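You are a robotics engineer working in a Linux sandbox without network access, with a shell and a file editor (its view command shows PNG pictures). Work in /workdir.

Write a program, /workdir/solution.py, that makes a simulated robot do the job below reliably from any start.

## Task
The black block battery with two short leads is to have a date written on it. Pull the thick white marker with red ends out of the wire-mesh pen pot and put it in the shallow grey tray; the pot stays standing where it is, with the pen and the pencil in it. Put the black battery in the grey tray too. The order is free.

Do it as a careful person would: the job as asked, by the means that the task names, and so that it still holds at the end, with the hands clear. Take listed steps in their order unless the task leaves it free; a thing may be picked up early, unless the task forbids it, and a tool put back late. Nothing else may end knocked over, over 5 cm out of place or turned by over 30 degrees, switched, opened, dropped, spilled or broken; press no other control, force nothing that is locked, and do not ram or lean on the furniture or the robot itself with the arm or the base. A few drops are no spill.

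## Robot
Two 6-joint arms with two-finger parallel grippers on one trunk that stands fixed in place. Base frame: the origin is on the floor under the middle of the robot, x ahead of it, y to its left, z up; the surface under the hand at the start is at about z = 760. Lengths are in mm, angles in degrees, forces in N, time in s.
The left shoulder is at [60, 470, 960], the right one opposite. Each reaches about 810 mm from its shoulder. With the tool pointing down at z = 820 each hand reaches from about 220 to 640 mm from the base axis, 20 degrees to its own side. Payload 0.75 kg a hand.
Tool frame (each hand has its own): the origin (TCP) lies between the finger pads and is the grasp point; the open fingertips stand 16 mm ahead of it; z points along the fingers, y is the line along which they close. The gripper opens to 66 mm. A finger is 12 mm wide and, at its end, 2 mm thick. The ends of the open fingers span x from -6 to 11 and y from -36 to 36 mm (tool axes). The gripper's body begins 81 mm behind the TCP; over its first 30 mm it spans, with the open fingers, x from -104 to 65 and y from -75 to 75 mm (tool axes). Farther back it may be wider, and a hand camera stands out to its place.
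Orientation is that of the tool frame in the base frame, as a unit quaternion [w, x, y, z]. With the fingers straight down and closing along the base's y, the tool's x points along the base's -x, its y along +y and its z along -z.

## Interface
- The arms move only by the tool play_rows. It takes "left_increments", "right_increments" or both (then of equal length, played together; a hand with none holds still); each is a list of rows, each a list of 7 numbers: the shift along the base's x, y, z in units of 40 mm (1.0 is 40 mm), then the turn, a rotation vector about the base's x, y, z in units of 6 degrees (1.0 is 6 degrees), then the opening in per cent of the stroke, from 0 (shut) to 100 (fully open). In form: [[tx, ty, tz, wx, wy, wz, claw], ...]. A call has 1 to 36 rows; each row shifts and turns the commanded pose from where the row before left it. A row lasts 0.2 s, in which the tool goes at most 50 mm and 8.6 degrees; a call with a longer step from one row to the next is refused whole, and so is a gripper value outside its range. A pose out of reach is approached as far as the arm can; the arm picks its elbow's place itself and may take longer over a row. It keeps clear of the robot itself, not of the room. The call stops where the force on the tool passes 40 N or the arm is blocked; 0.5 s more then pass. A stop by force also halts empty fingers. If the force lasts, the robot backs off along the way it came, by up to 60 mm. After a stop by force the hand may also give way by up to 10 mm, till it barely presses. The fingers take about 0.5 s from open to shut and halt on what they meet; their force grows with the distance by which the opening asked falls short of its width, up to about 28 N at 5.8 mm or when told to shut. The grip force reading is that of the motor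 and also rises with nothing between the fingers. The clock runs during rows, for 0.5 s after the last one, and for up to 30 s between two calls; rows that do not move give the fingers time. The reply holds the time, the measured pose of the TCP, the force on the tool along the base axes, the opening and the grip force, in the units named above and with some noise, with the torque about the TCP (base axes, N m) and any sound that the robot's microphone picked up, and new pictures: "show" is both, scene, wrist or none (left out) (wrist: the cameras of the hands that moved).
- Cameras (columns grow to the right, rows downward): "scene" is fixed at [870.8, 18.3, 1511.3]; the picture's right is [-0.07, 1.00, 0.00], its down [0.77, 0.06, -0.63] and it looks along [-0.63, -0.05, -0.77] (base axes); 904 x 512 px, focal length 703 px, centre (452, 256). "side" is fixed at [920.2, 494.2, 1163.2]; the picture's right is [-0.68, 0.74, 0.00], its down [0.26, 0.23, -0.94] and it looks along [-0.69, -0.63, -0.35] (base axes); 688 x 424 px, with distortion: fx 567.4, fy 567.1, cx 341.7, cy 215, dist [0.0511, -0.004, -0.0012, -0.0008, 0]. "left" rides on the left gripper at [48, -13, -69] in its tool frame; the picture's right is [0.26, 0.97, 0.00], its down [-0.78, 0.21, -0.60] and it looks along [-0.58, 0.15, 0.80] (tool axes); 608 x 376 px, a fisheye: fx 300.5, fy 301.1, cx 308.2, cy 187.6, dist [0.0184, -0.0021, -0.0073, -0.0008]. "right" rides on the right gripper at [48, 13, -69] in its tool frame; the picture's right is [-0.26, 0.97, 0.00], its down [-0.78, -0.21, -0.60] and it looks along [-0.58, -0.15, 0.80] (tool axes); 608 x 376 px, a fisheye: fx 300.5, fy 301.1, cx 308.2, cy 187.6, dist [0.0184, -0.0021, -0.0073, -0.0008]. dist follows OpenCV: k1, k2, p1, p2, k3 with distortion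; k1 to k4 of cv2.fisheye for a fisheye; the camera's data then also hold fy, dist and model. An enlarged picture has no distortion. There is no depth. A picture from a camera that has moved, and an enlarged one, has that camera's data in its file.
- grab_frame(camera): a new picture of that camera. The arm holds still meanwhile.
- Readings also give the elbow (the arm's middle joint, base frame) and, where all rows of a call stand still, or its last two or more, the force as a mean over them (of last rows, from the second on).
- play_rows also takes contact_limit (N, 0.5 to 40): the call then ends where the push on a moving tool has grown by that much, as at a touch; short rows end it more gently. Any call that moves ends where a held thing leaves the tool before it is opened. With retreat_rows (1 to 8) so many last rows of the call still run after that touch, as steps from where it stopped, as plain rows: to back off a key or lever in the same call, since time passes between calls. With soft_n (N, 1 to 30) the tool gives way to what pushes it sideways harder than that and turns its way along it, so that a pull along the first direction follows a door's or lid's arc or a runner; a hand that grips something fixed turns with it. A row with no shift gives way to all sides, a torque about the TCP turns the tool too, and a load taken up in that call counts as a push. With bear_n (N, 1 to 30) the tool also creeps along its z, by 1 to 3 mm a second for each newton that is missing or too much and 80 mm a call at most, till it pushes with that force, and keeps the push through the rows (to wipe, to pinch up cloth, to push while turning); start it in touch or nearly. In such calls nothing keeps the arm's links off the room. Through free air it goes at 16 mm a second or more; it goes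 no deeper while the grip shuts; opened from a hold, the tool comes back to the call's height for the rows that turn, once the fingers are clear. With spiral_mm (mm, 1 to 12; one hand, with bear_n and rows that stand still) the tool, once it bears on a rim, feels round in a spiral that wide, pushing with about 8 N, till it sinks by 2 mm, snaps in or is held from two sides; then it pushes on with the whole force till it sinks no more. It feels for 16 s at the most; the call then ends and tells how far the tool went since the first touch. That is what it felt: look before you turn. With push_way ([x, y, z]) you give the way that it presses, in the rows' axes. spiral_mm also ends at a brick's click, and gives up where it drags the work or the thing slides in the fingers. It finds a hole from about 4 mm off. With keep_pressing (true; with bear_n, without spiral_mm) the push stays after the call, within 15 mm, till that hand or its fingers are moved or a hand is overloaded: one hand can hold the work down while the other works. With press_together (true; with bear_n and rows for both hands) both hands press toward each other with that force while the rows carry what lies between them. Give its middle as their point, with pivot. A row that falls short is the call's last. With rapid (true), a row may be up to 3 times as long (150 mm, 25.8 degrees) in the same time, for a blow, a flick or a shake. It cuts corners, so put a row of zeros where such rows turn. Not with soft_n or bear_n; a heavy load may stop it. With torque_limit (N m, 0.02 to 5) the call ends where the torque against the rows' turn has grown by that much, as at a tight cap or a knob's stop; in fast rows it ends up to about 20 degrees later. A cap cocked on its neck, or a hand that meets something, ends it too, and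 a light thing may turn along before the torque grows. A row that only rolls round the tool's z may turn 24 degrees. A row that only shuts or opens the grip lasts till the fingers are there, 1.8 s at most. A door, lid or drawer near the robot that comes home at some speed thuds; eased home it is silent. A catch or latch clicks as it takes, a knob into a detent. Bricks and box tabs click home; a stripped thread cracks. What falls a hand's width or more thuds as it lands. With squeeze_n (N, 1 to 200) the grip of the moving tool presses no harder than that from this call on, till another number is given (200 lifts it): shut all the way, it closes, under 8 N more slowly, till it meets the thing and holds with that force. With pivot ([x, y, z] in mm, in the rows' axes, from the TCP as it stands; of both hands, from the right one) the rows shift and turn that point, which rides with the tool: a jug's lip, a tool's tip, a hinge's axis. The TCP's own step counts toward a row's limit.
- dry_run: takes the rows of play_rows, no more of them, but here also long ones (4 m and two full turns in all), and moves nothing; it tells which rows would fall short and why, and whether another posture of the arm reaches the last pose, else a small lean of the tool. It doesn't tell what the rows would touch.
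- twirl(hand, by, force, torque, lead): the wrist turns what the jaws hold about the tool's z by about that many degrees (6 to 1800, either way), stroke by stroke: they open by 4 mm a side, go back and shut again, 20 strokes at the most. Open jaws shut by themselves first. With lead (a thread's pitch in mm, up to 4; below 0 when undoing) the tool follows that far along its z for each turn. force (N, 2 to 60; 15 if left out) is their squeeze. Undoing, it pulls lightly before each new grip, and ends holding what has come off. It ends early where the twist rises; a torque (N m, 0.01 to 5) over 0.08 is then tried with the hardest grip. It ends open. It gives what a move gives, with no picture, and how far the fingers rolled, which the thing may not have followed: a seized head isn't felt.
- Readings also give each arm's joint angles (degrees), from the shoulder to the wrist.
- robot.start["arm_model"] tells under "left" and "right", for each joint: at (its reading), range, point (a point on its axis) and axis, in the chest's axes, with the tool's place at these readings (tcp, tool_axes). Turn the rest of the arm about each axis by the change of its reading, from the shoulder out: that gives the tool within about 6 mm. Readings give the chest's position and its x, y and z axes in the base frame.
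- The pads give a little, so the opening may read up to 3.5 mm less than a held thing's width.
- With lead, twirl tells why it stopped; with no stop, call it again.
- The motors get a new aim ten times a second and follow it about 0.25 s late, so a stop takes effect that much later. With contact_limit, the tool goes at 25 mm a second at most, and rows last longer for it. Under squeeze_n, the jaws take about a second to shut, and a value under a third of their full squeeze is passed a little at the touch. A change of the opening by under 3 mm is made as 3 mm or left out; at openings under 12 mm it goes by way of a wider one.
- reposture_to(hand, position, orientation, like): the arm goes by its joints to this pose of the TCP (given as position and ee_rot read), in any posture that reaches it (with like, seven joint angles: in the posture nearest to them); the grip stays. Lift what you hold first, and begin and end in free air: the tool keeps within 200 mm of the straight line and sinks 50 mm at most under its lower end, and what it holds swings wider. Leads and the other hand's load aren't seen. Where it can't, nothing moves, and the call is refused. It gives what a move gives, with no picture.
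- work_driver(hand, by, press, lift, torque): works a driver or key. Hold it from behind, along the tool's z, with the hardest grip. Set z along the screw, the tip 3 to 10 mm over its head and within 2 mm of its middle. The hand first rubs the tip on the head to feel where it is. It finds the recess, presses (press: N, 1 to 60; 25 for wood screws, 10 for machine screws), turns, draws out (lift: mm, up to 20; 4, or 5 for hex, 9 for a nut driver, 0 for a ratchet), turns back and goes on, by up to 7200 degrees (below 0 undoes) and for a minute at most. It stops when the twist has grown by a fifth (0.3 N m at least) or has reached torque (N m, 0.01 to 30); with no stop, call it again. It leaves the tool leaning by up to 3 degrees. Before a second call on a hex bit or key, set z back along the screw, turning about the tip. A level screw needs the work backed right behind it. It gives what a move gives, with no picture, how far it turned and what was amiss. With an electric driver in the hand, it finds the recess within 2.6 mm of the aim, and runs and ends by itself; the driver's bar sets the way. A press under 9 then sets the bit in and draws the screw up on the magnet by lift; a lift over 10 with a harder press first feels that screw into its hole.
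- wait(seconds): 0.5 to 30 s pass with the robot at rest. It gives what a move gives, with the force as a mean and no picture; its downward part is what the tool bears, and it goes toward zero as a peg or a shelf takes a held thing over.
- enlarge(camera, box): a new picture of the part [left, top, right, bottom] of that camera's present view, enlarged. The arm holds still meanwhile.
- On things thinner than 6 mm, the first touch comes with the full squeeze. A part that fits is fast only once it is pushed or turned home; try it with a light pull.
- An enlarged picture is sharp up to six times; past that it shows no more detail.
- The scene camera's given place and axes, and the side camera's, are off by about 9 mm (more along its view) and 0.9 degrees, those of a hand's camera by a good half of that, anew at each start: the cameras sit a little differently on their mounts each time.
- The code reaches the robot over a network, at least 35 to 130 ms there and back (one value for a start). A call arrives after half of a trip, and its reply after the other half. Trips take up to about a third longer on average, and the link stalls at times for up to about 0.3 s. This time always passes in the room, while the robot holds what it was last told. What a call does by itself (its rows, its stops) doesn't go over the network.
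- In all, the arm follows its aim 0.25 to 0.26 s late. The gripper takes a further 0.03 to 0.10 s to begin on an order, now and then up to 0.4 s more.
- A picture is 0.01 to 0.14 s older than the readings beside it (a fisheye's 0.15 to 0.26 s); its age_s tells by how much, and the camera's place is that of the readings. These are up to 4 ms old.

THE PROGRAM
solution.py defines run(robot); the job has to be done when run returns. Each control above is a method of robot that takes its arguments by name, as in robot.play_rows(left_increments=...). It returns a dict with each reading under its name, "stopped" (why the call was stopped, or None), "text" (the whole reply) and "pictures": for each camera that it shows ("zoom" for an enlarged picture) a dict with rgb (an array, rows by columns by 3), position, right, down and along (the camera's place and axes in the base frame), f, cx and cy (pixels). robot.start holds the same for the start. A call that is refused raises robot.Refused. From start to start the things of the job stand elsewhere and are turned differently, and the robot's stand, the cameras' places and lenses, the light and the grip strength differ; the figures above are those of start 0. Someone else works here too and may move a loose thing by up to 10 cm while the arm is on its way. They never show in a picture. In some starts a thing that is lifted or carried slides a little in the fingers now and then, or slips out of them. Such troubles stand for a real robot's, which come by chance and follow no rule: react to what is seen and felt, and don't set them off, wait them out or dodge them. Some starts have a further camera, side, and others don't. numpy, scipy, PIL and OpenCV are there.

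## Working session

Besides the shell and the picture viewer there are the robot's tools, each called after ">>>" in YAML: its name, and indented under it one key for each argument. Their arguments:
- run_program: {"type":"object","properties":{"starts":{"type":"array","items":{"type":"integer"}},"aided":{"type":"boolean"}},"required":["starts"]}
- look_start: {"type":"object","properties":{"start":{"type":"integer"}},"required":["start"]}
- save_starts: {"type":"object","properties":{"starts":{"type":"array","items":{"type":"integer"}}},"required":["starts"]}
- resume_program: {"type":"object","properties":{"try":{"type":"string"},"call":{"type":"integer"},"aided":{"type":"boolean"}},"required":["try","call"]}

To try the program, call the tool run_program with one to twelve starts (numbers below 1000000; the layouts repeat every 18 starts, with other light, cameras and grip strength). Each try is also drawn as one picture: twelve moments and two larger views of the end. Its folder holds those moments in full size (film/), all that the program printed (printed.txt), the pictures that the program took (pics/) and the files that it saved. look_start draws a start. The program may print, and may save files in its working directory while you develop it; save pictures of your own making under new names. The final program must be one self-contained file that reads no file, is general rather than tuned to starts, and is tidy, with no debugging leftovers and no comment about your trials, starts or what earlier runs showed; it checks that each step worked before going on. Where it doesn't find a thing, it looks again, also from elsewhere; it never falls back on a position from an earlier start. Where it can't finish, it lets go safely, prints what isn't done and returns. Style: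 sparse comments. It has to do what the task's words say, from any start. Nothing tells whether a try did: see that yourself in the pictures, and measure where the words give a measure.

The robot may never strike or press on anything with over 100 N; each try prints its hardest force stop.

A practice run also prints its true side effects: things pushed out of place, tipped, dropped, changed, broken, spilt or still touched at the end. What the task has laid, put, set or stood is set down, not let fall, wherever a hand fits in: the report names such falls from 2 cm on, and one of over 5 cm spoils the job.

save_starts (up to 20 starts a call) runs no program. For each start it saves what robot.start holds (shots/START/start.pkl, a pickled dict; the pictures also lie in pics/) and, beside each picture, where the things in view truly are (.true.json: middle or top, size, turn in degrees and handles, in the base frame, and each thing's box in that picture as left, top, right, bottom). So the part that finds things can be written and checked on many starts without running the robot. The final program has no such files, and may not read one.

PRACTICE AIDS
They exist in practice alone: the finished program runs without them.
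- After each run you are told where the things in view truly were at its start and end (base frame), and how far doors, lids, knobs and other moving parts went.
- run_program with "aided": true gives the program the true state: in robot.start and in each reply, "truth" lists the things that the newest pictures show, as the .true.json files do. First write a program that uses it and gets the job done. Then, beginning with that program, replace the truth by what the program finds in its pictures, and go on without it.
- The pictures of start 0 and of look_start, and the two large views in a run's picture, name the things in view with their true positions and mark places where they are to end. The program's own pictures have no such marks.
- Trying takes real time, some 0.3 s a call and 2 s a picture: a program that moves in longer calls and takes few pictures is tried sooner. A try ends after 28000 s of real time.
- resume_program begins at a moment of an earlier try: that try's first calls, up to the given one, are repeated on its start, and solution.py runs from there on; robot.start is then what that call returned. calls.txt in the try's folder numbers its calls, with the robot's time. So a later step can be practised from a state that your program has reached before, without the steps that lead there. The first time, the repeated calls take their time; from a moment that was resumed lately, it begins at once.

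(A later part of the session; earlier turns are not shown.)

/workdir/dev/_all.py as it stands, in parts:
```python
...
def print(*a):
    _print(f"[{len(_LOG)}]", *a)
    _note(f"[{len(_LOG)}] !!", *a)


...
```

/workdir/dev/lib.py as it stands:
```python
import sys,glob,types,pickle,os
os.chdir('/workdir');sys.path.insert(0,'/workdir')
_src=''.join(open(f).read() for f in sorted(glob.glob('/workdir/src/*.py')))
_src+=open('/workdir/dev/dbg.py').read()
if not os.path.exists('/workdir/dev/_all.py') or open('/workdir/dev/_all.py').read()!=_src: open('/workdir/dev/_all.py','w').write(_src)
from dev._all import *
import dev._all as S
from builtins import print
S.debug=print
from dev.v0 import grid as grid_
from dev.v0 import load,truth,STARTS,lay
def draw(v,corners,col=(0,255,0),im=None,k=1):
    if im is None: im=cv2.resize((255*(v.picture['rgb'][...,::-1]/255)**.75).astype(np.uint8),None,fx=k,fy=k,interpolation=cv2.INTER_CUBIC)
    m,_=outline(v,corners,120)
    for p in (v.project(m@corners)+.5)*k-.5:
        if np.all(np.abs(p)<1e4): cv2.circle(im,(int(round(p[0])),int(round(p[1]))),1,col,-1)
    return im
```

```bash
cd /workdir && cat src/f_job.py; cat build.py; cat dev/dbg.py; cat dev/ed.py
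```

```text
ROUNDS = 12
HOVER = 110
CLOSE_UP = {"spread": (12, 12, 8, 3, 3, 10), "least_seen": 0.5}


def displacement(thing, seen):
    """The shift and the turn about the vertical that take a thing to where it is seen."""
    yaw = (np.degrees(np.arctan2(np.cross(thing.axis, seen.axis)[2], thing.axis @ seen.axis)) + 90) % 180 - 90
    if thing.upright:
        yaw = turn_between(thing.pose, seen.pose)[2] * (thing.kind is BATTERY)
    return pose(seen.centre, turn(UP, yaw)) @ pose(-thing.centre)


class Job:
    def __init__(self, robot):
        self.robot = robot
        self.arms = [Arm(robot, side) for side in ("left", "right")]
        self.cameras = [name for name in ("scene", "side") if name in robot.start["pictures"]]
        self.eyes = [np.array(robot.start["pictures"][name]["position"], float) for name in self.cameras]
        self.things, self.mistakes, self.failed_grips = {}, [], []
        self.overview = None

    def other(self, arm):
        return self.arms[arm is self.arms[0]]

    def fixed_view(self, camera):
        return View(self.robot.grab_frame(camera=camera)["pictures"][camera])

    def enlarged(self, camera, view, point, radius):
        middle, half = view.project(point), radius * view.scale(point)
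        box = np.clip([middle - half, middle + half], 0, view.size).round().astype(int)
        if camera is None or (box[1] - box[0]).min() < 16:
            return view
        return View(self.robot.enlarge(camera=camera, box=box.ravel().tolist())["pictures"]["zoom"], view.white)

    def views(self):
        """The fixed cameras; then these again with the arms aside; then the hand cameras over the table."""
        for again in (False, True):
            if again and not any([self.park(arm) for arm in self.arms]):
                break
            for camera in self.cameras:
                view = self.fixed_view(camera)
                self.overview = view if camera == "scene" else self.overview
                yield camera, view
        middle = self.work_points().mean(0)
        for arm in sorted(self.arms, key=lambda arm: apart(arm.shoulder, middle)):
            self.park(self.other(arm))
            towards = np.degrees(np.arctan2(*(middle - arm.shoulder)[1::-1]))
            for bearing, radius in ((towards, 430), (towards + 30, 430), (towards - 30, 430), (towards, 300)):
                arm.opening = STROKE
                spot = arm.shoulder + radius * heading(bearing) + 50 * UP
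                arm.travel(pose(spot, turn(UP, bearing) @ turn(LEFT, -20) @ DOWN), obstacles(self.things), 30)
                yield None, arm.look()

    def sightings(self, camera, view, wanted):
        """The best candidates in one view, checked in enlarged pictures where the camera is a fixed one."""
        how = CLOSE_UP if camera is None else {}
        seen = {TRAY: best(find_trays(view)), POT: best(find_pots(view))}
        if seen[POT] and seen[POT].score > 0.3 and wanted & {POT, MARKER}:
            near = self.enlarged(camera, view, seen[POT].centre + 25 * UP, 100)
            seen[POT] = best([seen[POT], judged_pot(near, seen[POT], 8)])
            seen[MARKER] = marker_in_pot(near, seen[POT])
        pot = seen[POT] if seen[POT] and seen[POT].score > 0.45 else self.things.get(POT)
        for kind, find, radius in ((BATTERY, find_batteries, 50), (MARKER, find_lying_markers, 90)):
            if kind not in wanted or (seen.get(kind) and seen[kind].score > kind.sure):
                continue
            guesses = [guess for guess in find(view, **how) if guess.score > 0.15 and not self.ruled_out(guess, pot)]
            for guess in sorted(guesses, key=lambda guess: -guess.score)[:3]:
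                near = self.enlarged(camera, view, guess.centre, radius)
                if near is not view:
                    guess = battery_at(near, guess.centre) if kind is BATTERY else judged_marker(near, guess, spread=(6, 6, 4, 3, 3, 4))
                seen[kind] = best(filter(None, [seen.get(kind), guess]))
                if guess.score > 0.85:
                    break
        debug("seen", camera, *[show(thing) for thing in seen.values() if thing])  # DEBUG
        return {kind: thing for kind, thing in seen.items() if thing and thing.score > 0.65 * kind.sure}

    def ruled_out(self, guess, pot):
        at_pot = pot and distance_to_line(pot.centre * (1, 1, 0), *apply(guess.pose, [-20 * AHEAD, 20 * AHEAD]) * (1, 1, 0)).min() < 40
        return at_pot or sum(kind is guess.kind and apart(place, guess.centre) < 40 for kind, place in self.mistakes) > 1

    def survey(self):
        """Find all four things afresh. Each camera is a little off, so later views are laid over the first."""
        found, wanted = {}, {TRAY, POT, BATTERY, MARKER}
        for camera, view in self.views():
            seen = self.sightings(camera, view, wanted)
            shifts = [found[kind].centre - seen[kind].centre for kind in (TRAY, POT) if kind in seen and kind not in wanted]
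            shift = next((shift * (1, 1, 0) for shift in shifts if norm(shift) < 70), 0)
            for kind in wanted & seen.keys():
                found[kind] = best(filter(None, [found.get(kind), seen[kind].moved(shift)]))
            wanted -= {kind for kind, thing in found.items() if thing.score > kind.sure}
            self.things.update(found)
            if not wanted:
                break
        self.things = found

    def work_points(self):
        return np.array([thing.centre for thing in self.things.values()] or grid([420], (-200, 0, 200), [TABLE]))

    def park(self, arm):
        goal = parking(arm, self.work_points(), self.eyes)
        if np.allclose(goal, arm.pose) or norm(goal[:3, 3] - arm.pose[:3, 3]) < 40:
            return False
        arm.travel(goal, obstacles(self.things), 30)
        return True

    def stowed(self, kind):
        thing, tray = self.things.get(kind), self.things.get(TRAY)
        return bool(thing and tray and inside(tray, thing.pose, kind) > -8)

    def plan(self, thing, ready=None):
        """The easiest grip, and the places on the table where the other arm takes over if the tray is too far."""
        cheapest, choice = np.inf, None
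        for arm in self.arms:
            def effort(grip):
                turned = norm(turn_between(arm.pose, grip.pose))
                failures = sum(arm is other.arm and norm(turn_between(other.pose, grip.pose)) < 20 for other in self.failed_grips)
                return grip.cost + 0.03 * turned + 25 * max(0, failures - 1) + 50 * bool(ready and (arm is not ready or turned > 20))

            options = sorted(grips(arm, thing, self.things)[:600], key=effort)
            for to_tray in (True, False):
                places = None if to_tray else table_places(self.other(arm), self.overview, self.things)
                for grip in options[:80 if to_tray else 6]:
                    cost = effort(grip) + (0 if to_tray else 45)
                    if cost < cheapest and (to_tray or len(places)):
                        cost += rest(arm, squeezed(thing, grip.pose), grip.level, self.things, places)[0]
                        if cost < cheapest:
                            cheapest, choice = cost, (grip, places)
        if not choice:
            raise Setback(f"the {thing.kind.name} is out of reach")
        debug("plan", choice[0].arm.side, "cost", round(choice[0].cost), round(cheapest), "tray" if choice[1] is None else "relay",  # DEBUG
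              choice[0].pose[:3, 3].round(), "z", choice[0].pose[:3, 2].round(2), "y", choice[0].pose[:3, 1].round(2))  # DEBUG
        return choice

    def shift_all(self, shift):
        self.things = {kind: thing.moved(shift * (1, 1, 0)) for kind, thing in self.things.items()}

    def seek(self, arm, thing):
        """Find the thing in the hand camera. Only there is its place known closely enough to grip it."""
        view = arm.look()
        if thing.kind is BATTERY:
            guesses = [levelled(guess) for guess in find_batteries(view, **CLOSE_UP)]
        else:
            guesses = find_plugs(view, thing) if thing.upright else find_lying_markers(view, **CLOSE_UP)
        debug("seek", *map(show, guesses))  # DEBUG
        guesses = [guess for guess in guesses if guess.score > 0.6 * thing.kind.sure and apart(guess.centre, thing.centre) < 150]
        if not guesses:
            self.mistakes.append((thing.kind, thing.centre))
            raise Setback(f"the {thing.kind.name} is not where it was seen")
        seen = max(guesses, key=lambda guess: guess.score - apart(guess.centre, thing.centre) / 400)
        ground = FLOOR if seen.kind is MARKER and seen.upright else TABLE
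        seen = arm.grounded(seen, seen.centre[2] + ground - lowest(seen.pose, body_box(seen.kind)))
        if apart(seen.centre, thing.centre) < 35:
            self.shift_all(seen.centre - thing.centre)
        elif in_pot(thing, self.things[POT]):
            self.things[POT] = self.things[POT].moved((seen.centre - thing.centre) * (1, 1, 0))
        self.things[thing.kind] = seen
        return seen

    def track(self, arm, thing):
        """Find the thing again from close by, and tell how it lies off its expected pose."""
        view = arm.look()
        if thing.kind is BATTERY:
            seen = judged_battery(view, thing, 12, **CLOSE_UP)
        elif thing.upright:
            seen = best([judged_plug(view, thing, 8), *find_plugs(view, thing)])
        else:
            seen = judged_marker(view, thing, 10, spread=(8, 8, 5, 2, 2, 4), least_seen=0.4)
        debug("track", show(seen), (seen.centre - thing.centre).round(1), turn_between(thing.pose, seen.pose).round(1))  # DEBUG
        if seen.score < 0.5 * thing.kind.sure or norm(seen.centre - thing.centre) > 22:
            raise Setback(f"the {thing.kind.name} is not before the fingers")
        return displacement(thing, arm.grounded(seen, thing.centre[2]))

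    def approach(self, kind):
        """Bring a hand before the thing, following it if it has been moved."""
        thing = self.things[kind]
        grip, places = self.plan(thing)
        for again in range(4):
            arm, hover = grip.arm, grip.pose
            self.park(self.other(arm))
            arm.opening = STROKE
            arm.travel(backed(hover, HOVER) @ pose([15, 0, 0]), obstacles(self.things))
            before, thing = thing, self.seek(arm, thing)
            grip, places = self.plan(thing, arm if again and apart(before.centre, thing.centre) < 25 else None)
            if grip.arm is arm and norm(grip.pose[:3, 3] - hover[:3, 3]) < 35 and norm(turn_between(grip.pose, hover)) < 25:
                return grip, places
        raise Setback(f"the {kind.name} does not keep its place")

    def pick(self, kind, grip):
        arm, goal, thing = grip.arm, grip.pose, self.things[kind]
        arm.opening = GRIP_OPENING
        arm.settle(backed(goal, 75), 8)
        arm.settle(backed(goal, 40), 4)
        for attempt in range(4):
            change = self.track(arm, thing)
            self.shift_all(apply(change, thing.centre[None])[0] - thing.centre)
            goal, thing = change @ goal, replace(thing, pose=change @ thing.pose)
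            miss = (inv(arm.pose) @ goal)[:3, 3]
            debug("miss", miss.round(1))  # DEBUG
            if (np.abs(miss) < (5, 4.5, 4.5)).all() or arm.leaning or attempt == 3:
                break
            arm.settle(goal, 3.5, step=8)
        if norm(miss) > 9:
            raise Setback(f"the fingers did not get round the {kind.name}")
        arm.grip(0)
        debug("width", arm.width)  # DEBUG
        if not -6 < arm.width - kind.size[1] < 3:
            raise Setback(f"the fingers did not close on the {kind.name}")
        arm.held = squeezed(thing, arm.pose)
        if in_pot(thing, self.things[POT]):
            self.draw_out(arm, thing)
        else:
            arm.settle(raised(arm.pose, 45), 12)
        del self.things[kind]

    def draw_out(self, arm, marker):
        """Lift in short steps, so that the soft arm keeps its line and the cap passes clear of the rim."""
        way, start = unit(marker.axis + UP), arm.pose
        start = pose(4 * unit((self.things[POT].centre - marker.centre) * (1, 1, 0))) @ start
        for _ in range(10):
            risen = (arm.pose - start)[:3, 3] @ way
            if risen > POT_RIM - FLOOR + 22:
                return
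            arm.settle(pose((risen + 25) * way) @ start, 30, step=12)
        raise Setback("the marker does not come out of the pot")

    def tray_seen(self, arm):
        """Check the tray from the hand; where that fails, from the fixed cameras."""
        tray, view = self.things[TRAY], arm.look()
        view.free &= ~ndimage.binary_dilation(view.area(apply(arm.pose @ arm.held.pose, block(*arm.held.kind.size))), iterations=10)
        seen = best(judged_tray(view, tray, reach, spread=(12, 12, 5, 3, 3, 4), least_seen=0.25) for reach in (12, 30))
        debug("tray", show(seen), (seen.centre - tray.centre).round(1), turn_between(tray.pose, seen.pose).round(1))  # DEBUG
        if seen.score > 0.45 and apart(seen.centre, tray.centre) < 35:
            self.shift_all(arm.grounded(seen, tray.centre[2]).centre - tray.centre)
            self.things[TRAY] = self.things[TRAY].moved(0, turn_between(tray.pose, seen.pose) * UP)
            return True
        for camera in self.cameras:
            seen = best(find_trays(self.fixed_view(camera)))
            debug("tray", camera, seen and show(seen))  # DEBUG
            if seen and seen.score > 0.4:
                if apart(seen.centre, tray.centre) < 35:
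                    return True
                self.things[TRAY] = seen
                break
        return False

    def place(self, grip, places):
        arm, kind = grip.arm, grip.arm.held.kind
        for attempt in range(4):
            goal = rest(arm, arm.held, grip.level, self.things, places)[1]
            if goal is None:
                places = table_places(self.other(arm), self.overview, self.things)
                continue
            arm.travel(raised(goal, 50), obstacles(self.things))
            before = self.things[TRAY]
            if places is not None or self.tray_seen(arm):
                goal = self.things[TRAY].pose @ inv(before.pose) @ goal
                debug("goal", goal[:3, 3].round(), (goal @ arm.held.pose)[:3, 3].round(), "z", goal[:3, 2].round(2), arm.slack(goal).round())  # DEBUG
                arm.settle(raised(goal, 42), 6)
                if arm.set_down(goal):
                    self.things[kind] = Thing(kind, arm.pose @ arm.held.pose)
                    arm.release(release_opening(kind))
                    return
                arm.settle(raised(goal, 50), 12)
        raise Setback(f"no place was found for the {kind.name}")

    def let_go(self, arm):
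        """Set down whatever is held, and draw the open hand back."""
        if arm.held:
            arm.set_down(raised(arm.pose, TABLE - lowest(arm.pose @ arm.held.pose, body_box(arm.held.kind))))
        if lowest(arm.pose, hand_boxes(arm.width)) < TABLE + 190:
            arm.release(max(arm.opening, arm.width + 16))

    def work(self):
        setbacks = {BATTERY: 0, MARKER: 0}
        for _ in range(ROUNDS):
            kind = None
            try:
                self.survey()
                undone = [kind for kind in setbacks if kind in self.things and not self.stowed(kind)]
                if not undone or not {TRAY, POT} <= self.things.keys():
                    return
                kind = min(undone, key=lambda kind: setbacks[kind] // 3)
                grip, places = self.approach(kind)
                self.failed_grips.append(grip)
                self.pick(kind, grip)
                self.failed_grips.pop()
                self.place(grip, places)
            except (Setback, self.robot.Refused) as setback:
                print(f"Trying again: {setback}")
                if kind:
                    setbacks[kind] += 1
                for arm in self.arms:
                    self.let_go(arm)
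            for arm in self.arms:
                self.park(arm)


def run(robot):
    robot = watched(robot)  # DEBUG
    job = Job(robot)
    job.work()
    for arm in job.arms:
        job.park(arm)
    undone = [kind.name for kind in (BATTERY, MARKER) if not job.stowed(kind)]
    print(f"Not done: the tray does not hold the {' or the '.join(undone)}." if undone else "Both lie in the tray.")
import glob,sys
s=''.join(open(f).read() for f in sorted(glob.glob('/workdir/src/*.py')))
if 'final' in sys.argv: s=''.join(l for l in s.splitlines(True) if not l.rstrip().endswith('# DEBUG'))
else: s+=open('/workdir/dev/dbg.py').read()
open('/workdir/solution.py','w').write(s)


# ---- practice only
import pickle as _pickle, time as _time
_LOG = []
_STATE = {}
np.set_printoptions(suppress=True, linewidth=200)


_print = print


def _note(*a):
    with open("trace.txt", "a") as f:
        _print(*a, file=f)


def print(*a):
    _print(f"[{len(_LOG)}]", *a)
    _note(f"[{len(_LOG)}] !!", *a)


def debug(*a):
    _note(f"[{len(_LOG)}]", *a)


def show(t):
    yaw = np.degrees(np.arctan2(t.axis[1], t.axis[0]))
    return f"{t.kind.name}({t.centre[0]:.0f},{t.centre[1]:.0f},{t.centre[2]:.0f} yaw{yaw:.0f} el{np.degrees(np.arcsin(np.clip(t.axis[2], -1, 1))):.0f} s{t.score:.2f})"


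def trace(arm, goal):
    r = _STATE.get("last")
    if r and not r.get("pictures"):
        _note(f"   [{len(_LOG)}] t{r['time']} {arm.side} at", arm.pose[:3, 3].round(1), "err", (arm.pose - goal)[:3, 3].round(1), turn_between(goal, arm.pose).round(1),
              "F", r[arm.side + "_force"], "w", arm.width, "sl", arm.slack(arm.pose).round(), (arm.stopped or "").replace("the force on the tool changed by as much as was asked; the commanded pose now", "TOUCH")[:60], *[l for l in r["text"].splitlines() if "sound" in l or "hear" in l])


class watched:
    def __init__(self, robot):
        self._robot, self.start, self.Refused = robot, robot.start, robot.Refused
        self._known = {}
        self._keep("start", {}, robot.start)

    def _keep(self, name, args, r):
        slim = {k: v for k, v in r.items() if k != "pictures"}
        slim["pictures"] = {c: {k: v for k, v in p.items() if k != "rgb"} for c, p in r.get("pictures", {}).items()}
        with open("log.pkl", "ab") as f:
            _pickle.dump((name, args, slim), f)
        _STATE["last"] = r
        truth = r.get("truth") or []
        for t in truth.get("things", []) if isinstance(truth, dict) else truth:
            if t["name"] in ("torch battery", "marker pen", "pen pot", "parts tray") and "centre" in t:
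                c = np.array(t["centre"])
                if norm(c - self._known.get(t["name"], 0)) > 2:
                    self._known[t["name"]] = c
                    _note(f"      TRUE {t['name']}", c, "yaw", t.get("yaw"), "tilt", t.get("tilt"))

    def __getattr__(self, name):
        def call(**args):
            r = getattr(self._robot, name)(**args)
            _LOG.append(name)
            self._keep(name, args, r)
            return r
        return call
def sub(f,a,b):
    f='/workdir/src/'+{'a':'a_view','b':'b_fit','c':'c_find','d':'d_arm','e':'e_plan','f':'f_job'}[f]+'.py'
    s=open(f).read(); assert s.count(a)==1,(f,a,s.count(a)); open(f,'w').write(s.replace(a,b))
```

```bash
cd /workdir && ls runs | tail -20; cat dev/pl.py; cat runs/014_start16/trace.txt | cut -c1-220 | tail -60
```

```text
011_start1
011_start2
011_start3
011_start4
011_start5
011_start6
012_start3
013_start1
013_start3
013_start7
013_start8
013_start9
014_start10
014_start11
014_start12
014_start13
014_start14
014_start15
014_start16
014_start17
from lib import *
import time
from e1 import tbat
class Fake:
    Refused=RuntimeError
    def __init__(s,i): s.start=load(i)
def things(i):
    T=lay(i)
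    m=Thing(MARKER,pose(T['marker pen']['centre'],np.array([[0,0,1],[0,1,0],[-1,0,0.]]).T))
    return {TRAY:standing(TRAY,T['parts tray']['centre'],T['parts tray']['yaw']),POT:standing(POT,T['pen pot']['centre']),BATTERY:standing(BATTERY,tbat(T),T['torch battery']['yaw']),MARKER:m}
if __name__=='__main__':
  for i in map(int,sys.argv[1:]):
    J=Job(Fake(i));J.things=things(i);J.overview=View(J.robot.start['pictures']['scene']);print('---',i)
    for k in (BATTERY,BATTERY,MARKER):
        if J.stowed(k): continue
        t0=time.time();th=J.things[k];g,pl=J.plan(th,J.arms);held=squeezed(th,g.pose)
        c,goal=rest(g.arm,held,g.level,J.things,pl);J.things[k]=Thing(k,goal@held.pose)
        print('     ',k.name,'gaps',g.arm.gaps(g.pose[None],obstacles_round(th,J.things),48).ravel().round(),'sl',g.arm.slack(g.pose).round(),'-> ',show(J.things[k]),'in',inside(J.things[TRAY],J.things[k].pose,k).round(),'sl',g.arm.slack(goal).round(),'gaps',g.arm.gaps(goal[None],obstacles(J.things,k),release_opening(k),held).ravel().round(),f'{time.time()-t0:.1f}s')
      TRUE marker pen [522.  16. 831.] yaw 17.0 tilt 90
      TRUE torch battery [ 411. -168.  770.] yaw -174.0 tilt 0
      TRUE pen pot [520.   0. 809.] yaw -90.0 tilt 0
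      TRUE parts tray [406. 203. 772.] yaw -132.0 tilt 0
[4] seen scene tray(417,216,772 yaw47 el0 s0.61) pot(529,8,809 yaw2 el0 s0.70) marker(532,22,833 yaw-112 el90 s0.59) battery(427,-147,770 yaw6 el0 s0.73)
[4] plan left cost 78 83 tray [ 424. -143.  789.] z [ 0.54 -0.4  -0.74] y [ 0.3   0.91 -0.28]
[4] travel right [344. -82. 997.] [ 302. -535. 1030.] 456.0 ([[323.0, -308.0, 1014.0]], 0)
   [5] t7.2 right at [ 302.1 -531.8 1031.8] err [0.5 2.9 1.8] [1.1 0.2 0.4] F [1.6, 1.4, -5.9] w 66.1 sl 81.0 
[5] travel left [ 319.  154. 1041.] [353. -98. 861.] 311.0 ([[336.0, 28.0, 951.0]], 0)
   [6] t10.5 left at [352.6 -91.2 858.9] err [-0.3  6.6 -1.9] [ 0.4 -0.  -0.2] F [-5.9, 16.6, 4.2] w 66.1 sl 42.0 
[7] mount left [-4.5  0.3  4. ] 0.54
[7] seek battery(413,-143,771 yaw0 el0 s0.64) battery(645,-315,768 yaw94 el-0 s0.14) battery(749,-208,768 yaw45 el0 s0.00) battery(698,-108,768 yaw147 el-0 s0.17)
[7] plan left cost 64 68 tray [ 411. -139.  789.] z [ 0.39 -0.43 -0.82] y [ 0.39  0.88 -0.28]
   [8] t14.4 left at [ 379.1 -109.7  849.3] err [-2.8 -2.4 -1.1] [-0.3 -0.  -0. ] F [-9.6, 19.3, 1.8] w 47.9 sl 49.0 
      TRUE torch battery [ 368. -225.  770.] yaw 144.0 tilt 0
   [9] t15.6 left at [ 395.2 -121.5  821.6] err [-0.3  0.8 -0.3] [-0.4 -0.  -0.1] F [-12.7, 25.4, 2.0] w 47.9 sl 33.0 
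      TRUE torch battery [ 358. -238.  770.] yaw 144.0 tilt 0
[10] mount left [-4.4  0.4  5.5] 0.64
[10] track battery(412,-143,770 yaw0 el-0 s0.00) [-0.1 -0.3  0.1] [-0.   0.   0.1]
[10] !! Trying again: the battery is not before the fingers
   [11] t17.7 left at [ 395.2 -121.9  826.3] err [-0.2 -0.4 -3.4] [ 0.4  0.5 -0. ] F [-12.8, 23.1, 1.2] w 64.0 sl 31.0 
   [12] t19.7 left at [ 381.1 -102.5  891.1] err [  3.9  -0.8 -21. ] [1.6 0.4 0.3] F [12.9, -25.2, -3.8] w 64.0 sl 42.0 
[12] travel left [ 381. -102.  891.] [ 302.  535. 1030.] 657.0 ([[341.0, 216.0, 961.0]], 0)
   [13] t25.4 left at [ 299.8  529.4 1063.2] err [-1.8 -5.3 33.2] [-1.6 -2.1  0.2] F [-7.7, -3.3, -7.5] w 64.0 sl 72.0 
   [14] t26.6 left at [ 301.9  536.1 1034.9] err [0.3 1.4 4.9] [ 0.1 -0.7  0.2] F [-0.9, 1.3, 7.0] w 64.0 sl 82.0 
[17] seen scene tray(417,216,772 yaw48 el0 s0.63) pot(529,8,809 yaw2 el0 s0.72) marker(531,22,833 yaw-108 el90 s0.58) battery(383,-223,770 yaw143 el-0 s0.76)
[17] plan right cost 16 80 tray [ 395. -232.  779.] z [-0.43  0.32 -0.85] y [0.59 0.8  0.  ]
[17] travel right [ 302. -532. 1032.] [ 431. -259.  880.] 338.0 ([[367.0, -395.0, 956.0]], 0)
   [18] t32.5 right at [ 428.3 -264.8  885.4] err [-3.  -6.1  5. ] [-1.2 -0.4 -0.3] F [-19.2, -6.7, -0.5] w 66.1 sl 81.0 
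[19] mount right [ 7.2  0.5 -1.3] 0.67
[19] seek battery(371,-218,776 yaw137 el0 s0.80) battery(527,23,770 yaw110 el0 s0.29)
[19] plan right cost 16 79 tray [ 382. -228.  779.] z [-0.39  0.36 -0.85] y [0.68 0.73 0.  ]
   [20] t36.2 right at [ 416.  -253.3  846.7] err [4.6 1.8 3.9] [-0.1 -0.3  0.1] F [4.4, 0.3, 6.2] w 47.9 sl 101.0 
   [21] t37.4 right at [ 397.  -243.6  812. ] err [-0.8 -1.1 -1.1] [-0.1 -0.3 -0.1] F [4.9, 0.8, 5.7] w 47.9 sl 109.0 
[22] track battery(376,-229,771 yaw136 el1 s0.95) [  4.7 -10.6   1.2] [ 0.8  0.6 -0.9]
[22] miss [-7.6 -3.3 32.2]
   [23] t40.0 right at [ 386.8 -237.8  779.9] err [0.  1.1 0.8] [0.1 0.2 0.3] F [3.8, -0.4, 5.1] w 47.9 sl 100.0 
[24] track battery(377,-231,769 yaw136 el1 s0.95) [ 1.  -2.7 -1. ] [ 1.3  0.6 -0.5]
[24] miss [-3.8 -2.1 -0.5]
   [25] t42.4 right at [ 386.2 -237.2  780.5] err [-0.4  0.6 -0.2] [ 0.2  0.1 -0.3] F [4.9, 0.7, 6.8] w 21.0 sl 100.0 
[25] width 21.0
      TRUE torch battery [ 354. -239.  799.] yaw 145.0 tilt 2
   [26] t43.9 right at [ 380.4 -239.4  809.2] err [ -5.8  -2.2 -16.3] [-0.7  1.7 -0.1] F [11.2, 3.8, -9.2] w 21.0 sl 109.0 
      TRUE torch battery [ 357. -238.  812.] yaw 145.0 tilt 1
   [27] t44.9 right at [ 383.5 -237.8  822.2] err [-2.7 -0.6 -3.3] [-0.3  0.5  0. ] F [-1.4, -1.1, -9.6] w 21.0 sl 108.0 
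[27] travel right [ 384. -238.  822.] [392. 135. 835.] 687.0 ([[388.0, 29.0, 889.0]], -360)
      TRUE torch battery [401. -44. 856.] yaw -77.0 tilt 48
   [28] t50.9 right at [392.3 -43.4 883.5] err [   0.3 -178.7   48.8] [  25.7   61.8 -115.7] F [-13.5, -15.1, 0.1] w 21.0 sl 84.0 
      TRUE torch battery [412. 158. 845.] yaw 40.0 tilt 7
   [29] t56.5 right at [399.5 131.9 857.8] err [ 7.5 -3.4 23.1] [-0.9  1.4 -2.8] F [10.5, 23.0, -3.1] w 20.6 sl -4.0 stopped in row 26 (right hand): the force on the tool passed
[29] !! Trying again: the right arm was stopped on its way
      TRUE torch battery [409. 155. 795.] yaw 41.0 tilt 8
   [30] t58.4 right at [396.9 126.8 809. ] err [-2.6 -5.1  1.3] [-0.8  0.7 -0.2] F [-10.3, -21.6, -3.1] w 20.6 sl 2.0 stopped in row 7 (right hand): the force on the tool passed 
```

```bash
cd /workdir && cat runs/014_start12/trace.txt | cut -c1-200 | sed -n 1,90p
```

```text
      TRUE marker pen [472.  16. 831.] yaw 17.0 tilt 90
      TRUE torch battery [ 477. -130.  770.] yaw -4.0 tilt 0
      TRUE parts tray [411. 194. 772.] yaw -92.0 tilt 0
      TRUE pen pot [470.   0. 809.] yaw -90.0 tilt 0
[3] seen scene tray(429,204,772 yaw88 el-0 s0.66) pot(488,10,809 yaw1 el0 s0.75) marker(491,25,834 yaw151 el90 s0.81) battery(487,-129,770 yaw-5 el-0 s0.90)
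[3] plan right cost 8 53 relay [ 489. -129.  779.] z [ 0.  0. -1.] y [0.08 1.   0.  ]
[3] travel left [ 424.  265. 1016.] [ 301.  535. 1030.] 297.0 ([[363.0, 400.0, 1023.0]], 0)
   [4] t5.8 left at [ 303.8  534.2 1032.8] err [ 2.3 -0.6  2.7] [-0.4 -0.3 -0.1] F [12.3, 2.5, 3.0] w 65.9 sl 82.0 
[4] travel right [ 338. -108. 1024.] [ 474. -128.  889.] 220.0 ([[406.0, -118.0, 956.0]], 0)
   [5] t8.1 right at [ 470.1 -129.5  891.6] err [-4.2 -1.6  2.6] [0.1 0.1 0. ] F [-16.3, -12.1, 0.2] w 65.9 sl 51.0 
[6] mount right [2.  0.4 0.5] 0.66
[6] seek battery(300,-343,773 yaw98 el0 s0.48) battery(474,-135,770 yaw-2 el0 s0.73) battery(512,58,768 yaw60 el-0 s0.01) battery(300,-342,774 yaw98 el0 s0.48) battery(470,108,771 yaw88 el0 s0.57) bat
[6] plan right cost 8 53 relay [ 476. -135.  779.] z [ 0.  0. -1.] y [0.04 1.   0.  ]
   [7] t12.2 right at [ 478.4 -133.2  858.2] err [2.4 2.2 4.2] [ 0.4 -0.5 -0.2] F [3.1, 3.1, 5.4] w 47.9 sl 56.0 
   [8] t13.4 right at [ 476.2 -136.1  818.2] err [ 0.2 -0.7 -0.8] [ 0.1 -0.  -0.2] F [3.1, 3.6, 4.9] w 47.9 sl 64.0 
[9] track battery(473,-134,769 yaw-2 el0 s0.76) [-0.1  1.6 -1.3] [ 1.6 -0.3  0.5]
[9] miss [ 0.4  2.3 40.2]
   [10] t16.2 right at [ 477.1 -136.4  779.6] err [ 1.1 -2.6  0.6] [-0.1  0.1 -0.2] F [4.2, 1.5, 4.4] w 47.9 sl 62.0 
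[11] track battery(471,-132,772 yaw-1 el0 s0.69) [-2.4  1.4  1.8] [ 0.5 -0.5  0.6]
[11] miss [ 3.5  4.  -1.5]
      TRUE torch battery [ 477. -134.  770.] yaw -5.0 tilt 0
   [12] t18.5 right at [ 476.9 -136.6  777. ] err [ 0.  -0.1 -0.6] [-0.1  0.   0.1] F [-7.5, -7.2, 4.4] w 20.9 sl 61.0 
[12] width 20.9
      TRUE torch battery [ 468. -139.  788.] yaw -4.0 tilt 3
   [13] t19.9 right at [ 468.4 -141.5  795.4] err [ -8.5  -4.9 -26.6] [-1.8  2.2  0.1] F [-0.3, 0.4, -8.2] w 20.9 sl 64.0 
      TRUE torch battery [ 477. -131.  815.] yaw -4.0 tilt 0
   [14] t21.1 right at [ 477.7 -133.8  822.8] err [0.8 2.8 0.8] [ 0.1 -0.1  0.3] F [-1.0, 0.3, -9.1] w 20.9 sl 60.0 
[14] travel right [ 478. -134.  823.] [327. -14. 827.] 597.0 ([[323.0, -234.0, 825.0]], 0)
      TRUE torch battery [331. -30. 845.] yaw 137.0 tilt 11
   [15] t27.2 right at [334.4 -13.5 848.7] err [ 7.   0.6 21.6] [-0.8  3.8 -0.6] F [-11.4, -19.2, -0.2] w 20.9 sl 51.0 
      TRUE torch battery [324. -32. 813.] yaw 138.0 tilt 8
   [16] t28.4 right at [326.8 -15.1 818. ] err [-0.6 -1.  -9.1] [-1.3  0.7  0.6] F [8.9, 12.8, -1.7] w 20.9 sl 64.0 
[16] goal [327. -14. 777.] [332. -18. 770.] z [ 0.  0. -1.] 65.0
      TRUE torch battery [323. -32. 807.] yaw 137.0 tilt 8
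   [17] t29.4 right at [326.2 -15.1 812.2] err [-1.2 -1.  -6.9] [-0.7  0.5  0.2] F [11.6, 19.7, -4.1] w 20.9 sl 68.0 
      TRUE torch battery [325. -31. 811.] yaw 137.0 tilt 7
   [18] t30.4 right at [327.5 -14.2 816.2] err [ 0.1 -0.1 -2.9] [-0.3 -0.1 -0.3] F [11.2, 18.4, -6.1] w 20.9 sl 68.0 
      TRUE torch battery [325. -29. 805.] yaw 137.0 tilt 7
   [19] t31.6 right at [327.8 -12.7 810.5] err [0.4 1.4 7.4] [ 0.9 -0.7 -0.3] F [10.0, 15.4, -2.3] w 20.9 sl 70.0 
   [20] t32.6 right at [326.7 -12.7 811.5] err [-0.7  1.4  8.4] [ 0.8 -0.2  0.4] F [-9.6, -14.8, -0.1] w 20.9 sl 70.0 
      TRUE torch battery [326. -26. 774.] yaw 138.0 tilt 8
   [21] t36.2 right at [329.3  -9.9 779.8] err [  2.6   2.8 -31.7] [ 0.6 -0.3 -0.1] F [0.9, 1.9, 5.6] w 20.9 sl 66.0 
   [22] t39.8 right at [329.7  -9.4 779.4] err [ 0.4  0.5 -0.4] [ 0.2 -0.2 -0. ] F [0.3, 0.4, 8.7] w 20.9 sl 66.0 
[22] above 2.3
      TRUE torch battery [328. -27. 770.] yaw 137.0 tilt 0
   [23] t41.0 right at [327.4 -12.7 776.8] err [ -2.3  -3.3 -10.6] [-0.7  0.5  0. ] F [-1.3, -2.1, -0.4] w 34.9 sl 66.0 
      TRUE torch battery [326. -31. 770.] yaw 138.0 tilt 0
   [24] t43.0 right at [325.5 -14.9 850. ] err [ -1.7  -1.5 -16.8] [-1.6  1.1  0.1] F [-0.2, 2.4, -7.7] w 34.9 sl 62.0 
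[24] travel right [326. -15. 850.] [ 301. -405. 1030.] 431.0 ([[313.0, -210.0, 940.0]], 0)
   [25] t48.5 right at [ 306.7 -399.8 1049.5] err [ 5.2  5.4 19.4] [-3.4  0.5  0.1] F [2.4, 1.9, -5.4] w 34.9 sl 73.0 
[28] seen scene tray(429,204,772 yaw88 el-0 s0.67) pot(488,10,809 yaw0 el0 s0.78) marker(491,25,834 yaw146 el90 s0.81) battery(357,-19,770 yaw137 el0 s0.92)
[28] plan left cost 2 8 tray [358. -20. 780.] z [ 0.1  -0.09 -0.99] y [0.68 0.74 0.  ]
[28] travel left [ 304.  534. 1033.] [336.   0. 887.] 554.0 ([[320.0, 267.0, 960.0]], 0)
   [29] t55.4 left at [332.2   4.7 884.9] err [-4.   4.4 -2.2] [-0.  -0.1  0.2] F [-11.3, 19.3, -1.8] w 65.9 sl 69.0 
[30] mount left [-5.7  2.3 -0.5] 0.6
[30] seek battery(165,-190,773 yaw93 el-0 s0.48) battery(472,163,769 yaw69 el0 s0.06) battery(684,-77,770 yaw166 el-0 s0.00) battery(165,-190,773 yaw93 el-0 s0.48) battery(254,-112,774 yaw93 el-0 s0.0
[30] plan left cost 2 3 tray [340. -24. 791.] z [ 0.11 -0.09 -0.99] y [0.63 0.78 0.  ]
   [31] t59.6 left at [332.  -17.3 864.9] err [-0.1  0.4 -0.6] [ 0.4  0.  -0.4] F [-11.1, 21.7, -0.7] w 47.9 sl 56.0 
   [32] t60.8 left at [334.5 -22.4 832.6] err [-1.4 -1.6  1.7] [ 0.3 -0.  -0.1] F [-6.1, 10.8, 2.4] w 47.9 sl 56.0 
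[33] track battery(343,-26,774 yaw-67 el86 s0.64) [ 3.7 -2.9 -7.4] [3.5 1.5 0.2]
[33] miss [-3.3  2.1 49.6]
   [34] t63.9 left at [341.4 -25.6 793.7] err [-2.5  1.6  2.5] [-0.2  0.  -0.2] F [-11.7, 20.2, 7.5] w 47.9 sl 55.0 
   [35] t64.9 left at [344.  -28.8 793.7] err [ 0.1 -1.6  2.5] [-0.5 -0.4 -0.2] F [-13.8, 23.9, 10.4] w 47.9 sl 53.0 
[36] track battery(349,-30,775 yaw175 el87 s0.60) [ 6.3 -3.2 -5.5] [-0.2 -2.5 -1.5]
[36] miss [-4.2  2.8  8.7]
   [37] t66.9 left at [347.3 -33.9 799. ] err [-2.8 -3.5  7.8] [-0.4 -0.1 -0.2] F [-17.9, 26.8, 17.5] w 47.5 sl 46.0 
[38] track battery(347,-29,783 yaw-89 el87 s0.58) [-2.4  1.   2.3] [3.1 0.  1. ]
[38] miss [3.5 3.8 5. ]
      TRUE torch battery [318. -37. 770.] yaw 137.0 tilt 1
   [39] t69.2 left at [343.6 -39.5 796.5] err [-3.8 -5.5 -0.2] [-0.8  0.2  0.1] F [-10.7, 7.2, 13.1] w 20.9 sl 45.0 
[39] width 20.9
      TRUE torch battery [321. -20. 777.] yaw 138.0 tilt 4
   [40] t70.6 left at [347.  -23.1 802.2] err [  3.4  16.4 -39.3] [3.5 1.6 0.8] F [1.5, -2.3, -8.9] w 20.9 sl 44.0 
      TRUE torch battery [323. -36. 812.] yaw 137.0 tilt 1
   [41] t72.0 left at [348.2 -38.2 838.9] err [ 4.6  1.3 -2.6] [0.6 0.  0.3] F [-1.8, 2.9, -9.2] w 20.9 sl 38.0 
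[41] travel left [348. -38. 839.] [377. 168. 850.] 599.0 ([[282.0, 65.0, 845.0]], 0)
      TRUE torch battery [399. 164. 852.] yaw -4.0 tilt 1
   [42] t78.1 left at [376.  159.9 880.6] err [-0.5 -8.5 30.2] [ 2.   4.3 -0. ] F [-13.6, 10.2, -0.5] w 20.9 sl 30.0 
      TRUE torch battery [401. 171. 820.] yaw -5.0 tilt 4
   [43] t79.4 left at [377.6 166.8 847.6] err [ 1.1 -1.6 -2.8] [0.5 0.5 0.1] F [7.1, -6.8, 1.8] w 20.9 sl 29.0 
[44] tray tray(419,187,775 yaw91 el-0 s0.58) [ 0.3 -7.7  2.4] [-0.3  1.2  2.5]
[44] goal [378. 159. 800.] [383. 159. 785.] z [-0.14 -0.   -0.99] 31.0
      TRUE torch battery [402. 166. 820.] yaw -3.0 tilt 5
   [45] t81.2 left at [379.  161.9 844.5] err [1.  3.1 2.1] [-0.2 -0.4 -0.5] F [-0.4, 1.4, 2.1] w 20.9 sl 31.0 
      TRUE torch battery [401. 164. 804.] yaw -2.0 tilt 4
   [46] t82.6 left at [377.5 159.3 828.4] err [-0.5  0.5  2. ] [ 0.1  0.  -0.1] F [-7.1, 7.6, 4.7] w 20.9 sl 32.0 
      TRUE torch battery [402. 161. 778.] yaw -2.0 tilt 5
   [47] t86.2 left at [378.9 156.4 803.1] err [  1.4  -2.9 -25.3] [-0.4 -0.3  0.5] F [3.8, -2.9, 5.6] w 20.9 sl 32.0 
      TRUE torch battery [402. 160. 776.] yaw -2.0 tilt 5
   [48] t89.8 left at [379.3 155.6 800.5] err [ 0.4 -0.8 -2.6] [-0.2 -0.1  0. ] F [-0.8, 0.9, 9.9] w 20.9 sl 32.0 
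```

```bash
cd /workdir && cat dev/lib.py; cat dev/sh.py; cat dev/rl.py; cd dev; python - <<'E'
from lib import *
for i in range(18):
    T=lay(i)
    print(i,{k:(np.round(v['centre']).tolist(),v.get('yaw'),v.get('tilt')) for k,v in T.items() if k in('torch battery','parts tray','pen pot')})
E
```

```text
import sys,glob,types,pickle,os
os.chdir('/workdir');sys.path.insert(0,'/workdir')
_src=''.join(open(f).read() for f in sorted(glob.glob('/workdir/src/*.py')))
_src+=open('/workdir/dev/dbg.py').read()
if not os.path.exists('/workdir/dev/_all.py') or open('/workdir/dev/_all.py').read()!=_src: open('/workdir/dev/_all.py','w').write(_src)
from dev._all import *
import dev._all as S
from builtins import print
S.debug=print
from dev.v0 import grid as grid_
from dev.v0 import load,truth,STARTS,lay
def draw(v,corners,col=(0,255,0),im=None,k=1):
    if im is None: im=cv2.resize((255*(v.picture['rgb'][...,::-1]/255)**.75).astype(np.uint8),None,fx=k,fy=k,interpolation=cv2.INTER_CUBIC)
    m,_=outline(v,corners,120)
    for p in (v.project(m@corners)+.5)*k-.5:
        if np.all(np.abs(p)<1e4): cv2.circle(im,(int(round(p[0])),int(round(p[1]))),1,col,-1)
    return im
from rl import *
d=sys.argv[1];L=runlog(d);ims=[]
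for k in map(int,sys.argv[3:]):
    p=pic(d,L,k);im=p['rgb'][...,::-1];s=min(376/im.shape[0],608/im.shape[1]);im=cv2.resize(im,None,fx=s,fy=s,interpolation=cv2.INTER_AREA);o=np.zeros((376,608,3),np.uint8);o[:im.shape[0],:im.shape[1]]=im[:376,:608];o=np.uint8(255*(o/255)**.8);cv2.putText(o,str(k),(5,20),0,.7,(0,255,0),2);ims.append(o)
n=int(sys.argv[2])
while len(ims)%n: ims.append(ims[0]*0)
cv2.imwrite('v/sh.png',np.vstack([np.hstack(ims[i:i+n]) for i in range(0,len(ims),n)]))
from lib import *
import json,glob
def runlog(d):
    L=[];f=open(f'/workdir/runs/{d}/log.pkl','rb')
    while True:
        try: L.append(pickle.load(f))
        except EOFError: return L
def pic(d,L,k,c=None):
    P=L[k][2]['pictures'];c=c or list(P)[0];p=dict(P[c]);n=sum(c in l[2]['pictures'] for l in L[:k]);p['rgb']=cv2.imread(sorted(glob.glob(f'/workdir/runs/{d}/pics/*_{c}.png'))[n])[...,::-1].copy();return p
def overlay(v,things,w=600):
    im=np.uint8(255*np.clip(v.picture['rgb']/v.white.mean()*.8,0,1)**.8)[...,::-1].copy();im[~v.free]//=2;im[~v.free,0]+=60
    k=w/im.shape[1];im=cv2.resize(im,None,fx=k,fy=k,interpolation=cv2.INTER_AREA)
    for t,col in zip(things,[(0,255,0),(0,0,255),(255,0,0),(0,255,255)]*5):
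      for part in t.kind.parts:
        c=apply(t.pose,part);m,_=outline(v,c,50)
        for p in (v.project(m@c)+.5)*k-.5:
            if np.abs(p).max()<1e4: cv2.circle(im,(int(round(p[0])),int(round(p[1]))),1,col,-1)
    return im
0 {'torch battery': ([502.0, -193.0, 770.0], -13.0, 0), 'pen pot': ([470.0, -50.0, 809.0], -90.0, 0), 'parts tray': ([439.0, 168.0, 772.0], 7.0, 0)}
1 {'torch battery': ([449.0, -176.0, 770.0], 107.0, 0), 'parts tray': ([451.0, 217.0, 772.0], -99.0, 0), 'pen pot': ([520.0, 0.0, 809.0], -90.0, 0)}
2 {'torch battery': ([385.0, -205.0, 770.0], 159.0, 0), 'parts tray': ([389.0, 122.0, 772.0], -102.0, 0), 'pen pot': ([470.0, -50.0, 809.0], -90.0, 0)}
3 {'torch battery': ([482.0, -218.0, 770.0], 14.0, 0), 'pen pot': ([470.0, -50.0, 809.0], -90.0, 0), 'parts tray': ([383.0, 161.0, 772.0], -23.0, 0)}
4 {'torch battery': ([452.0, -188.0, 770.0], -140.0, 0), 'parts tray': ([391.0, 143.0, 772.0], 167.0, 0), 'pen pot': ([420.0, -100.0, 809.0], -90.0, 0)}
5 {'torch battery': ([446.0, -185.0, 770.0], -150.0, 0), 'parts tray': ([331.0, 86.0, 772.0], 174.0, 0), 'pen pot': ([420.0, -100.0, 809.0], -90.0, 0)}
6 {'torch battery': ([435.0, -149.0, 770.0], -129.0, 0), 'parts tray': ([387.0, 215.0, 772.0], -58.0, 0), 'pen pot': ([470.0, 0.0, 809.0], -90.0, 0)}
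7 {'torch battery': ([481.0, -175.0, 770.0], 175.0, 0), 'pen pot': ([470.0, 50.0, 809.0], -90.0, 0), 'parts tray': ([434.0, 201.0, 772.0], 176.0, 0)}
8 {'torch battery': ([383.0, -154.0, 770.0], -136.0, 0), 'parts tray': ([393.0, 167.0, 772.0], 136.0, 0), 'pen pot': ([470.0, -100.0, 809.0], -90.0, 0)}
9 {'torch battery': ([661.0, 472.0, 770.0], 98.0, 0), 'pen pot': ([509.0, 651.0, 809.0], -45.0, 0), 'parts tray': ([272.0, 757.0, 772.0], 97.0, 0)}
10 {'torch battery': ([445.0, -150.0, 770.0], -88.0, 0), 'pen pot': ([520.0, 0.0, 809.0], -90.0, 0), 'parts tray': ([449.0, 204.0, 772.0], -122.0, 0)}
11 {'torch battery': ([471.0, -134.0, 770.0], -126.0, 0), 'pen pot': ([420.0, 0.0, 809.0], -90.0, 0), 'parts tray': ([374.0, 152.0, 772.0], 172.0, 0)}
12 {'torch battery': ([477.0, -130.0, 770.0], -4.0, 0), 'parts tray': ([411.0, 194.0, 772.0], -92.0, 0), 'pen pot': ([470.0, 0.0, 809.0], -90.0, 0)}
13 {'torch battery': ([472.0, -151.0, 770.0], -115.0, 0), 'pen pot': ([420.0, -50.0, 809.0], -90.0, 0), 'parts tray': ([326.0, 136.0, 772.0], 123.0, 0)}
14 {'torch battery': ([390.0, -196.0, 770.0], -157.0, 0), 'pen pot': ([420.0, -100.0, 809.0], -90.0, 0), 'parts tray': ([410.0, 135.0, 772.0], -50.0, 0)}
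15 {'torch battery': ([329.0, -168.0, 770.0], 105.0, 0), 'pen pot': ([420.0, -100.0, 809.0], -90.0, 0), 'parts tray': ([390.0, 178.0, 772.0], -48.0, 0)}
16 {'torch battery': ([411.0, -168.0, 770.0], -174.0, 0), 'pen pot': ([520.0, 0.0, 809.0], -90.0, 0), 'parts tray': ([406.0, 203.0, 772.0], -132.0, 0)}
17 {'torch battery': ([387.0, -124.0, 770.0], -73.0, 0), 'pen pot': ([470.0, -50.0, 809.0], -90.0, 0), 'parts tray': ([432.0, 163.0, 772.0], -115.0, 0)}
```

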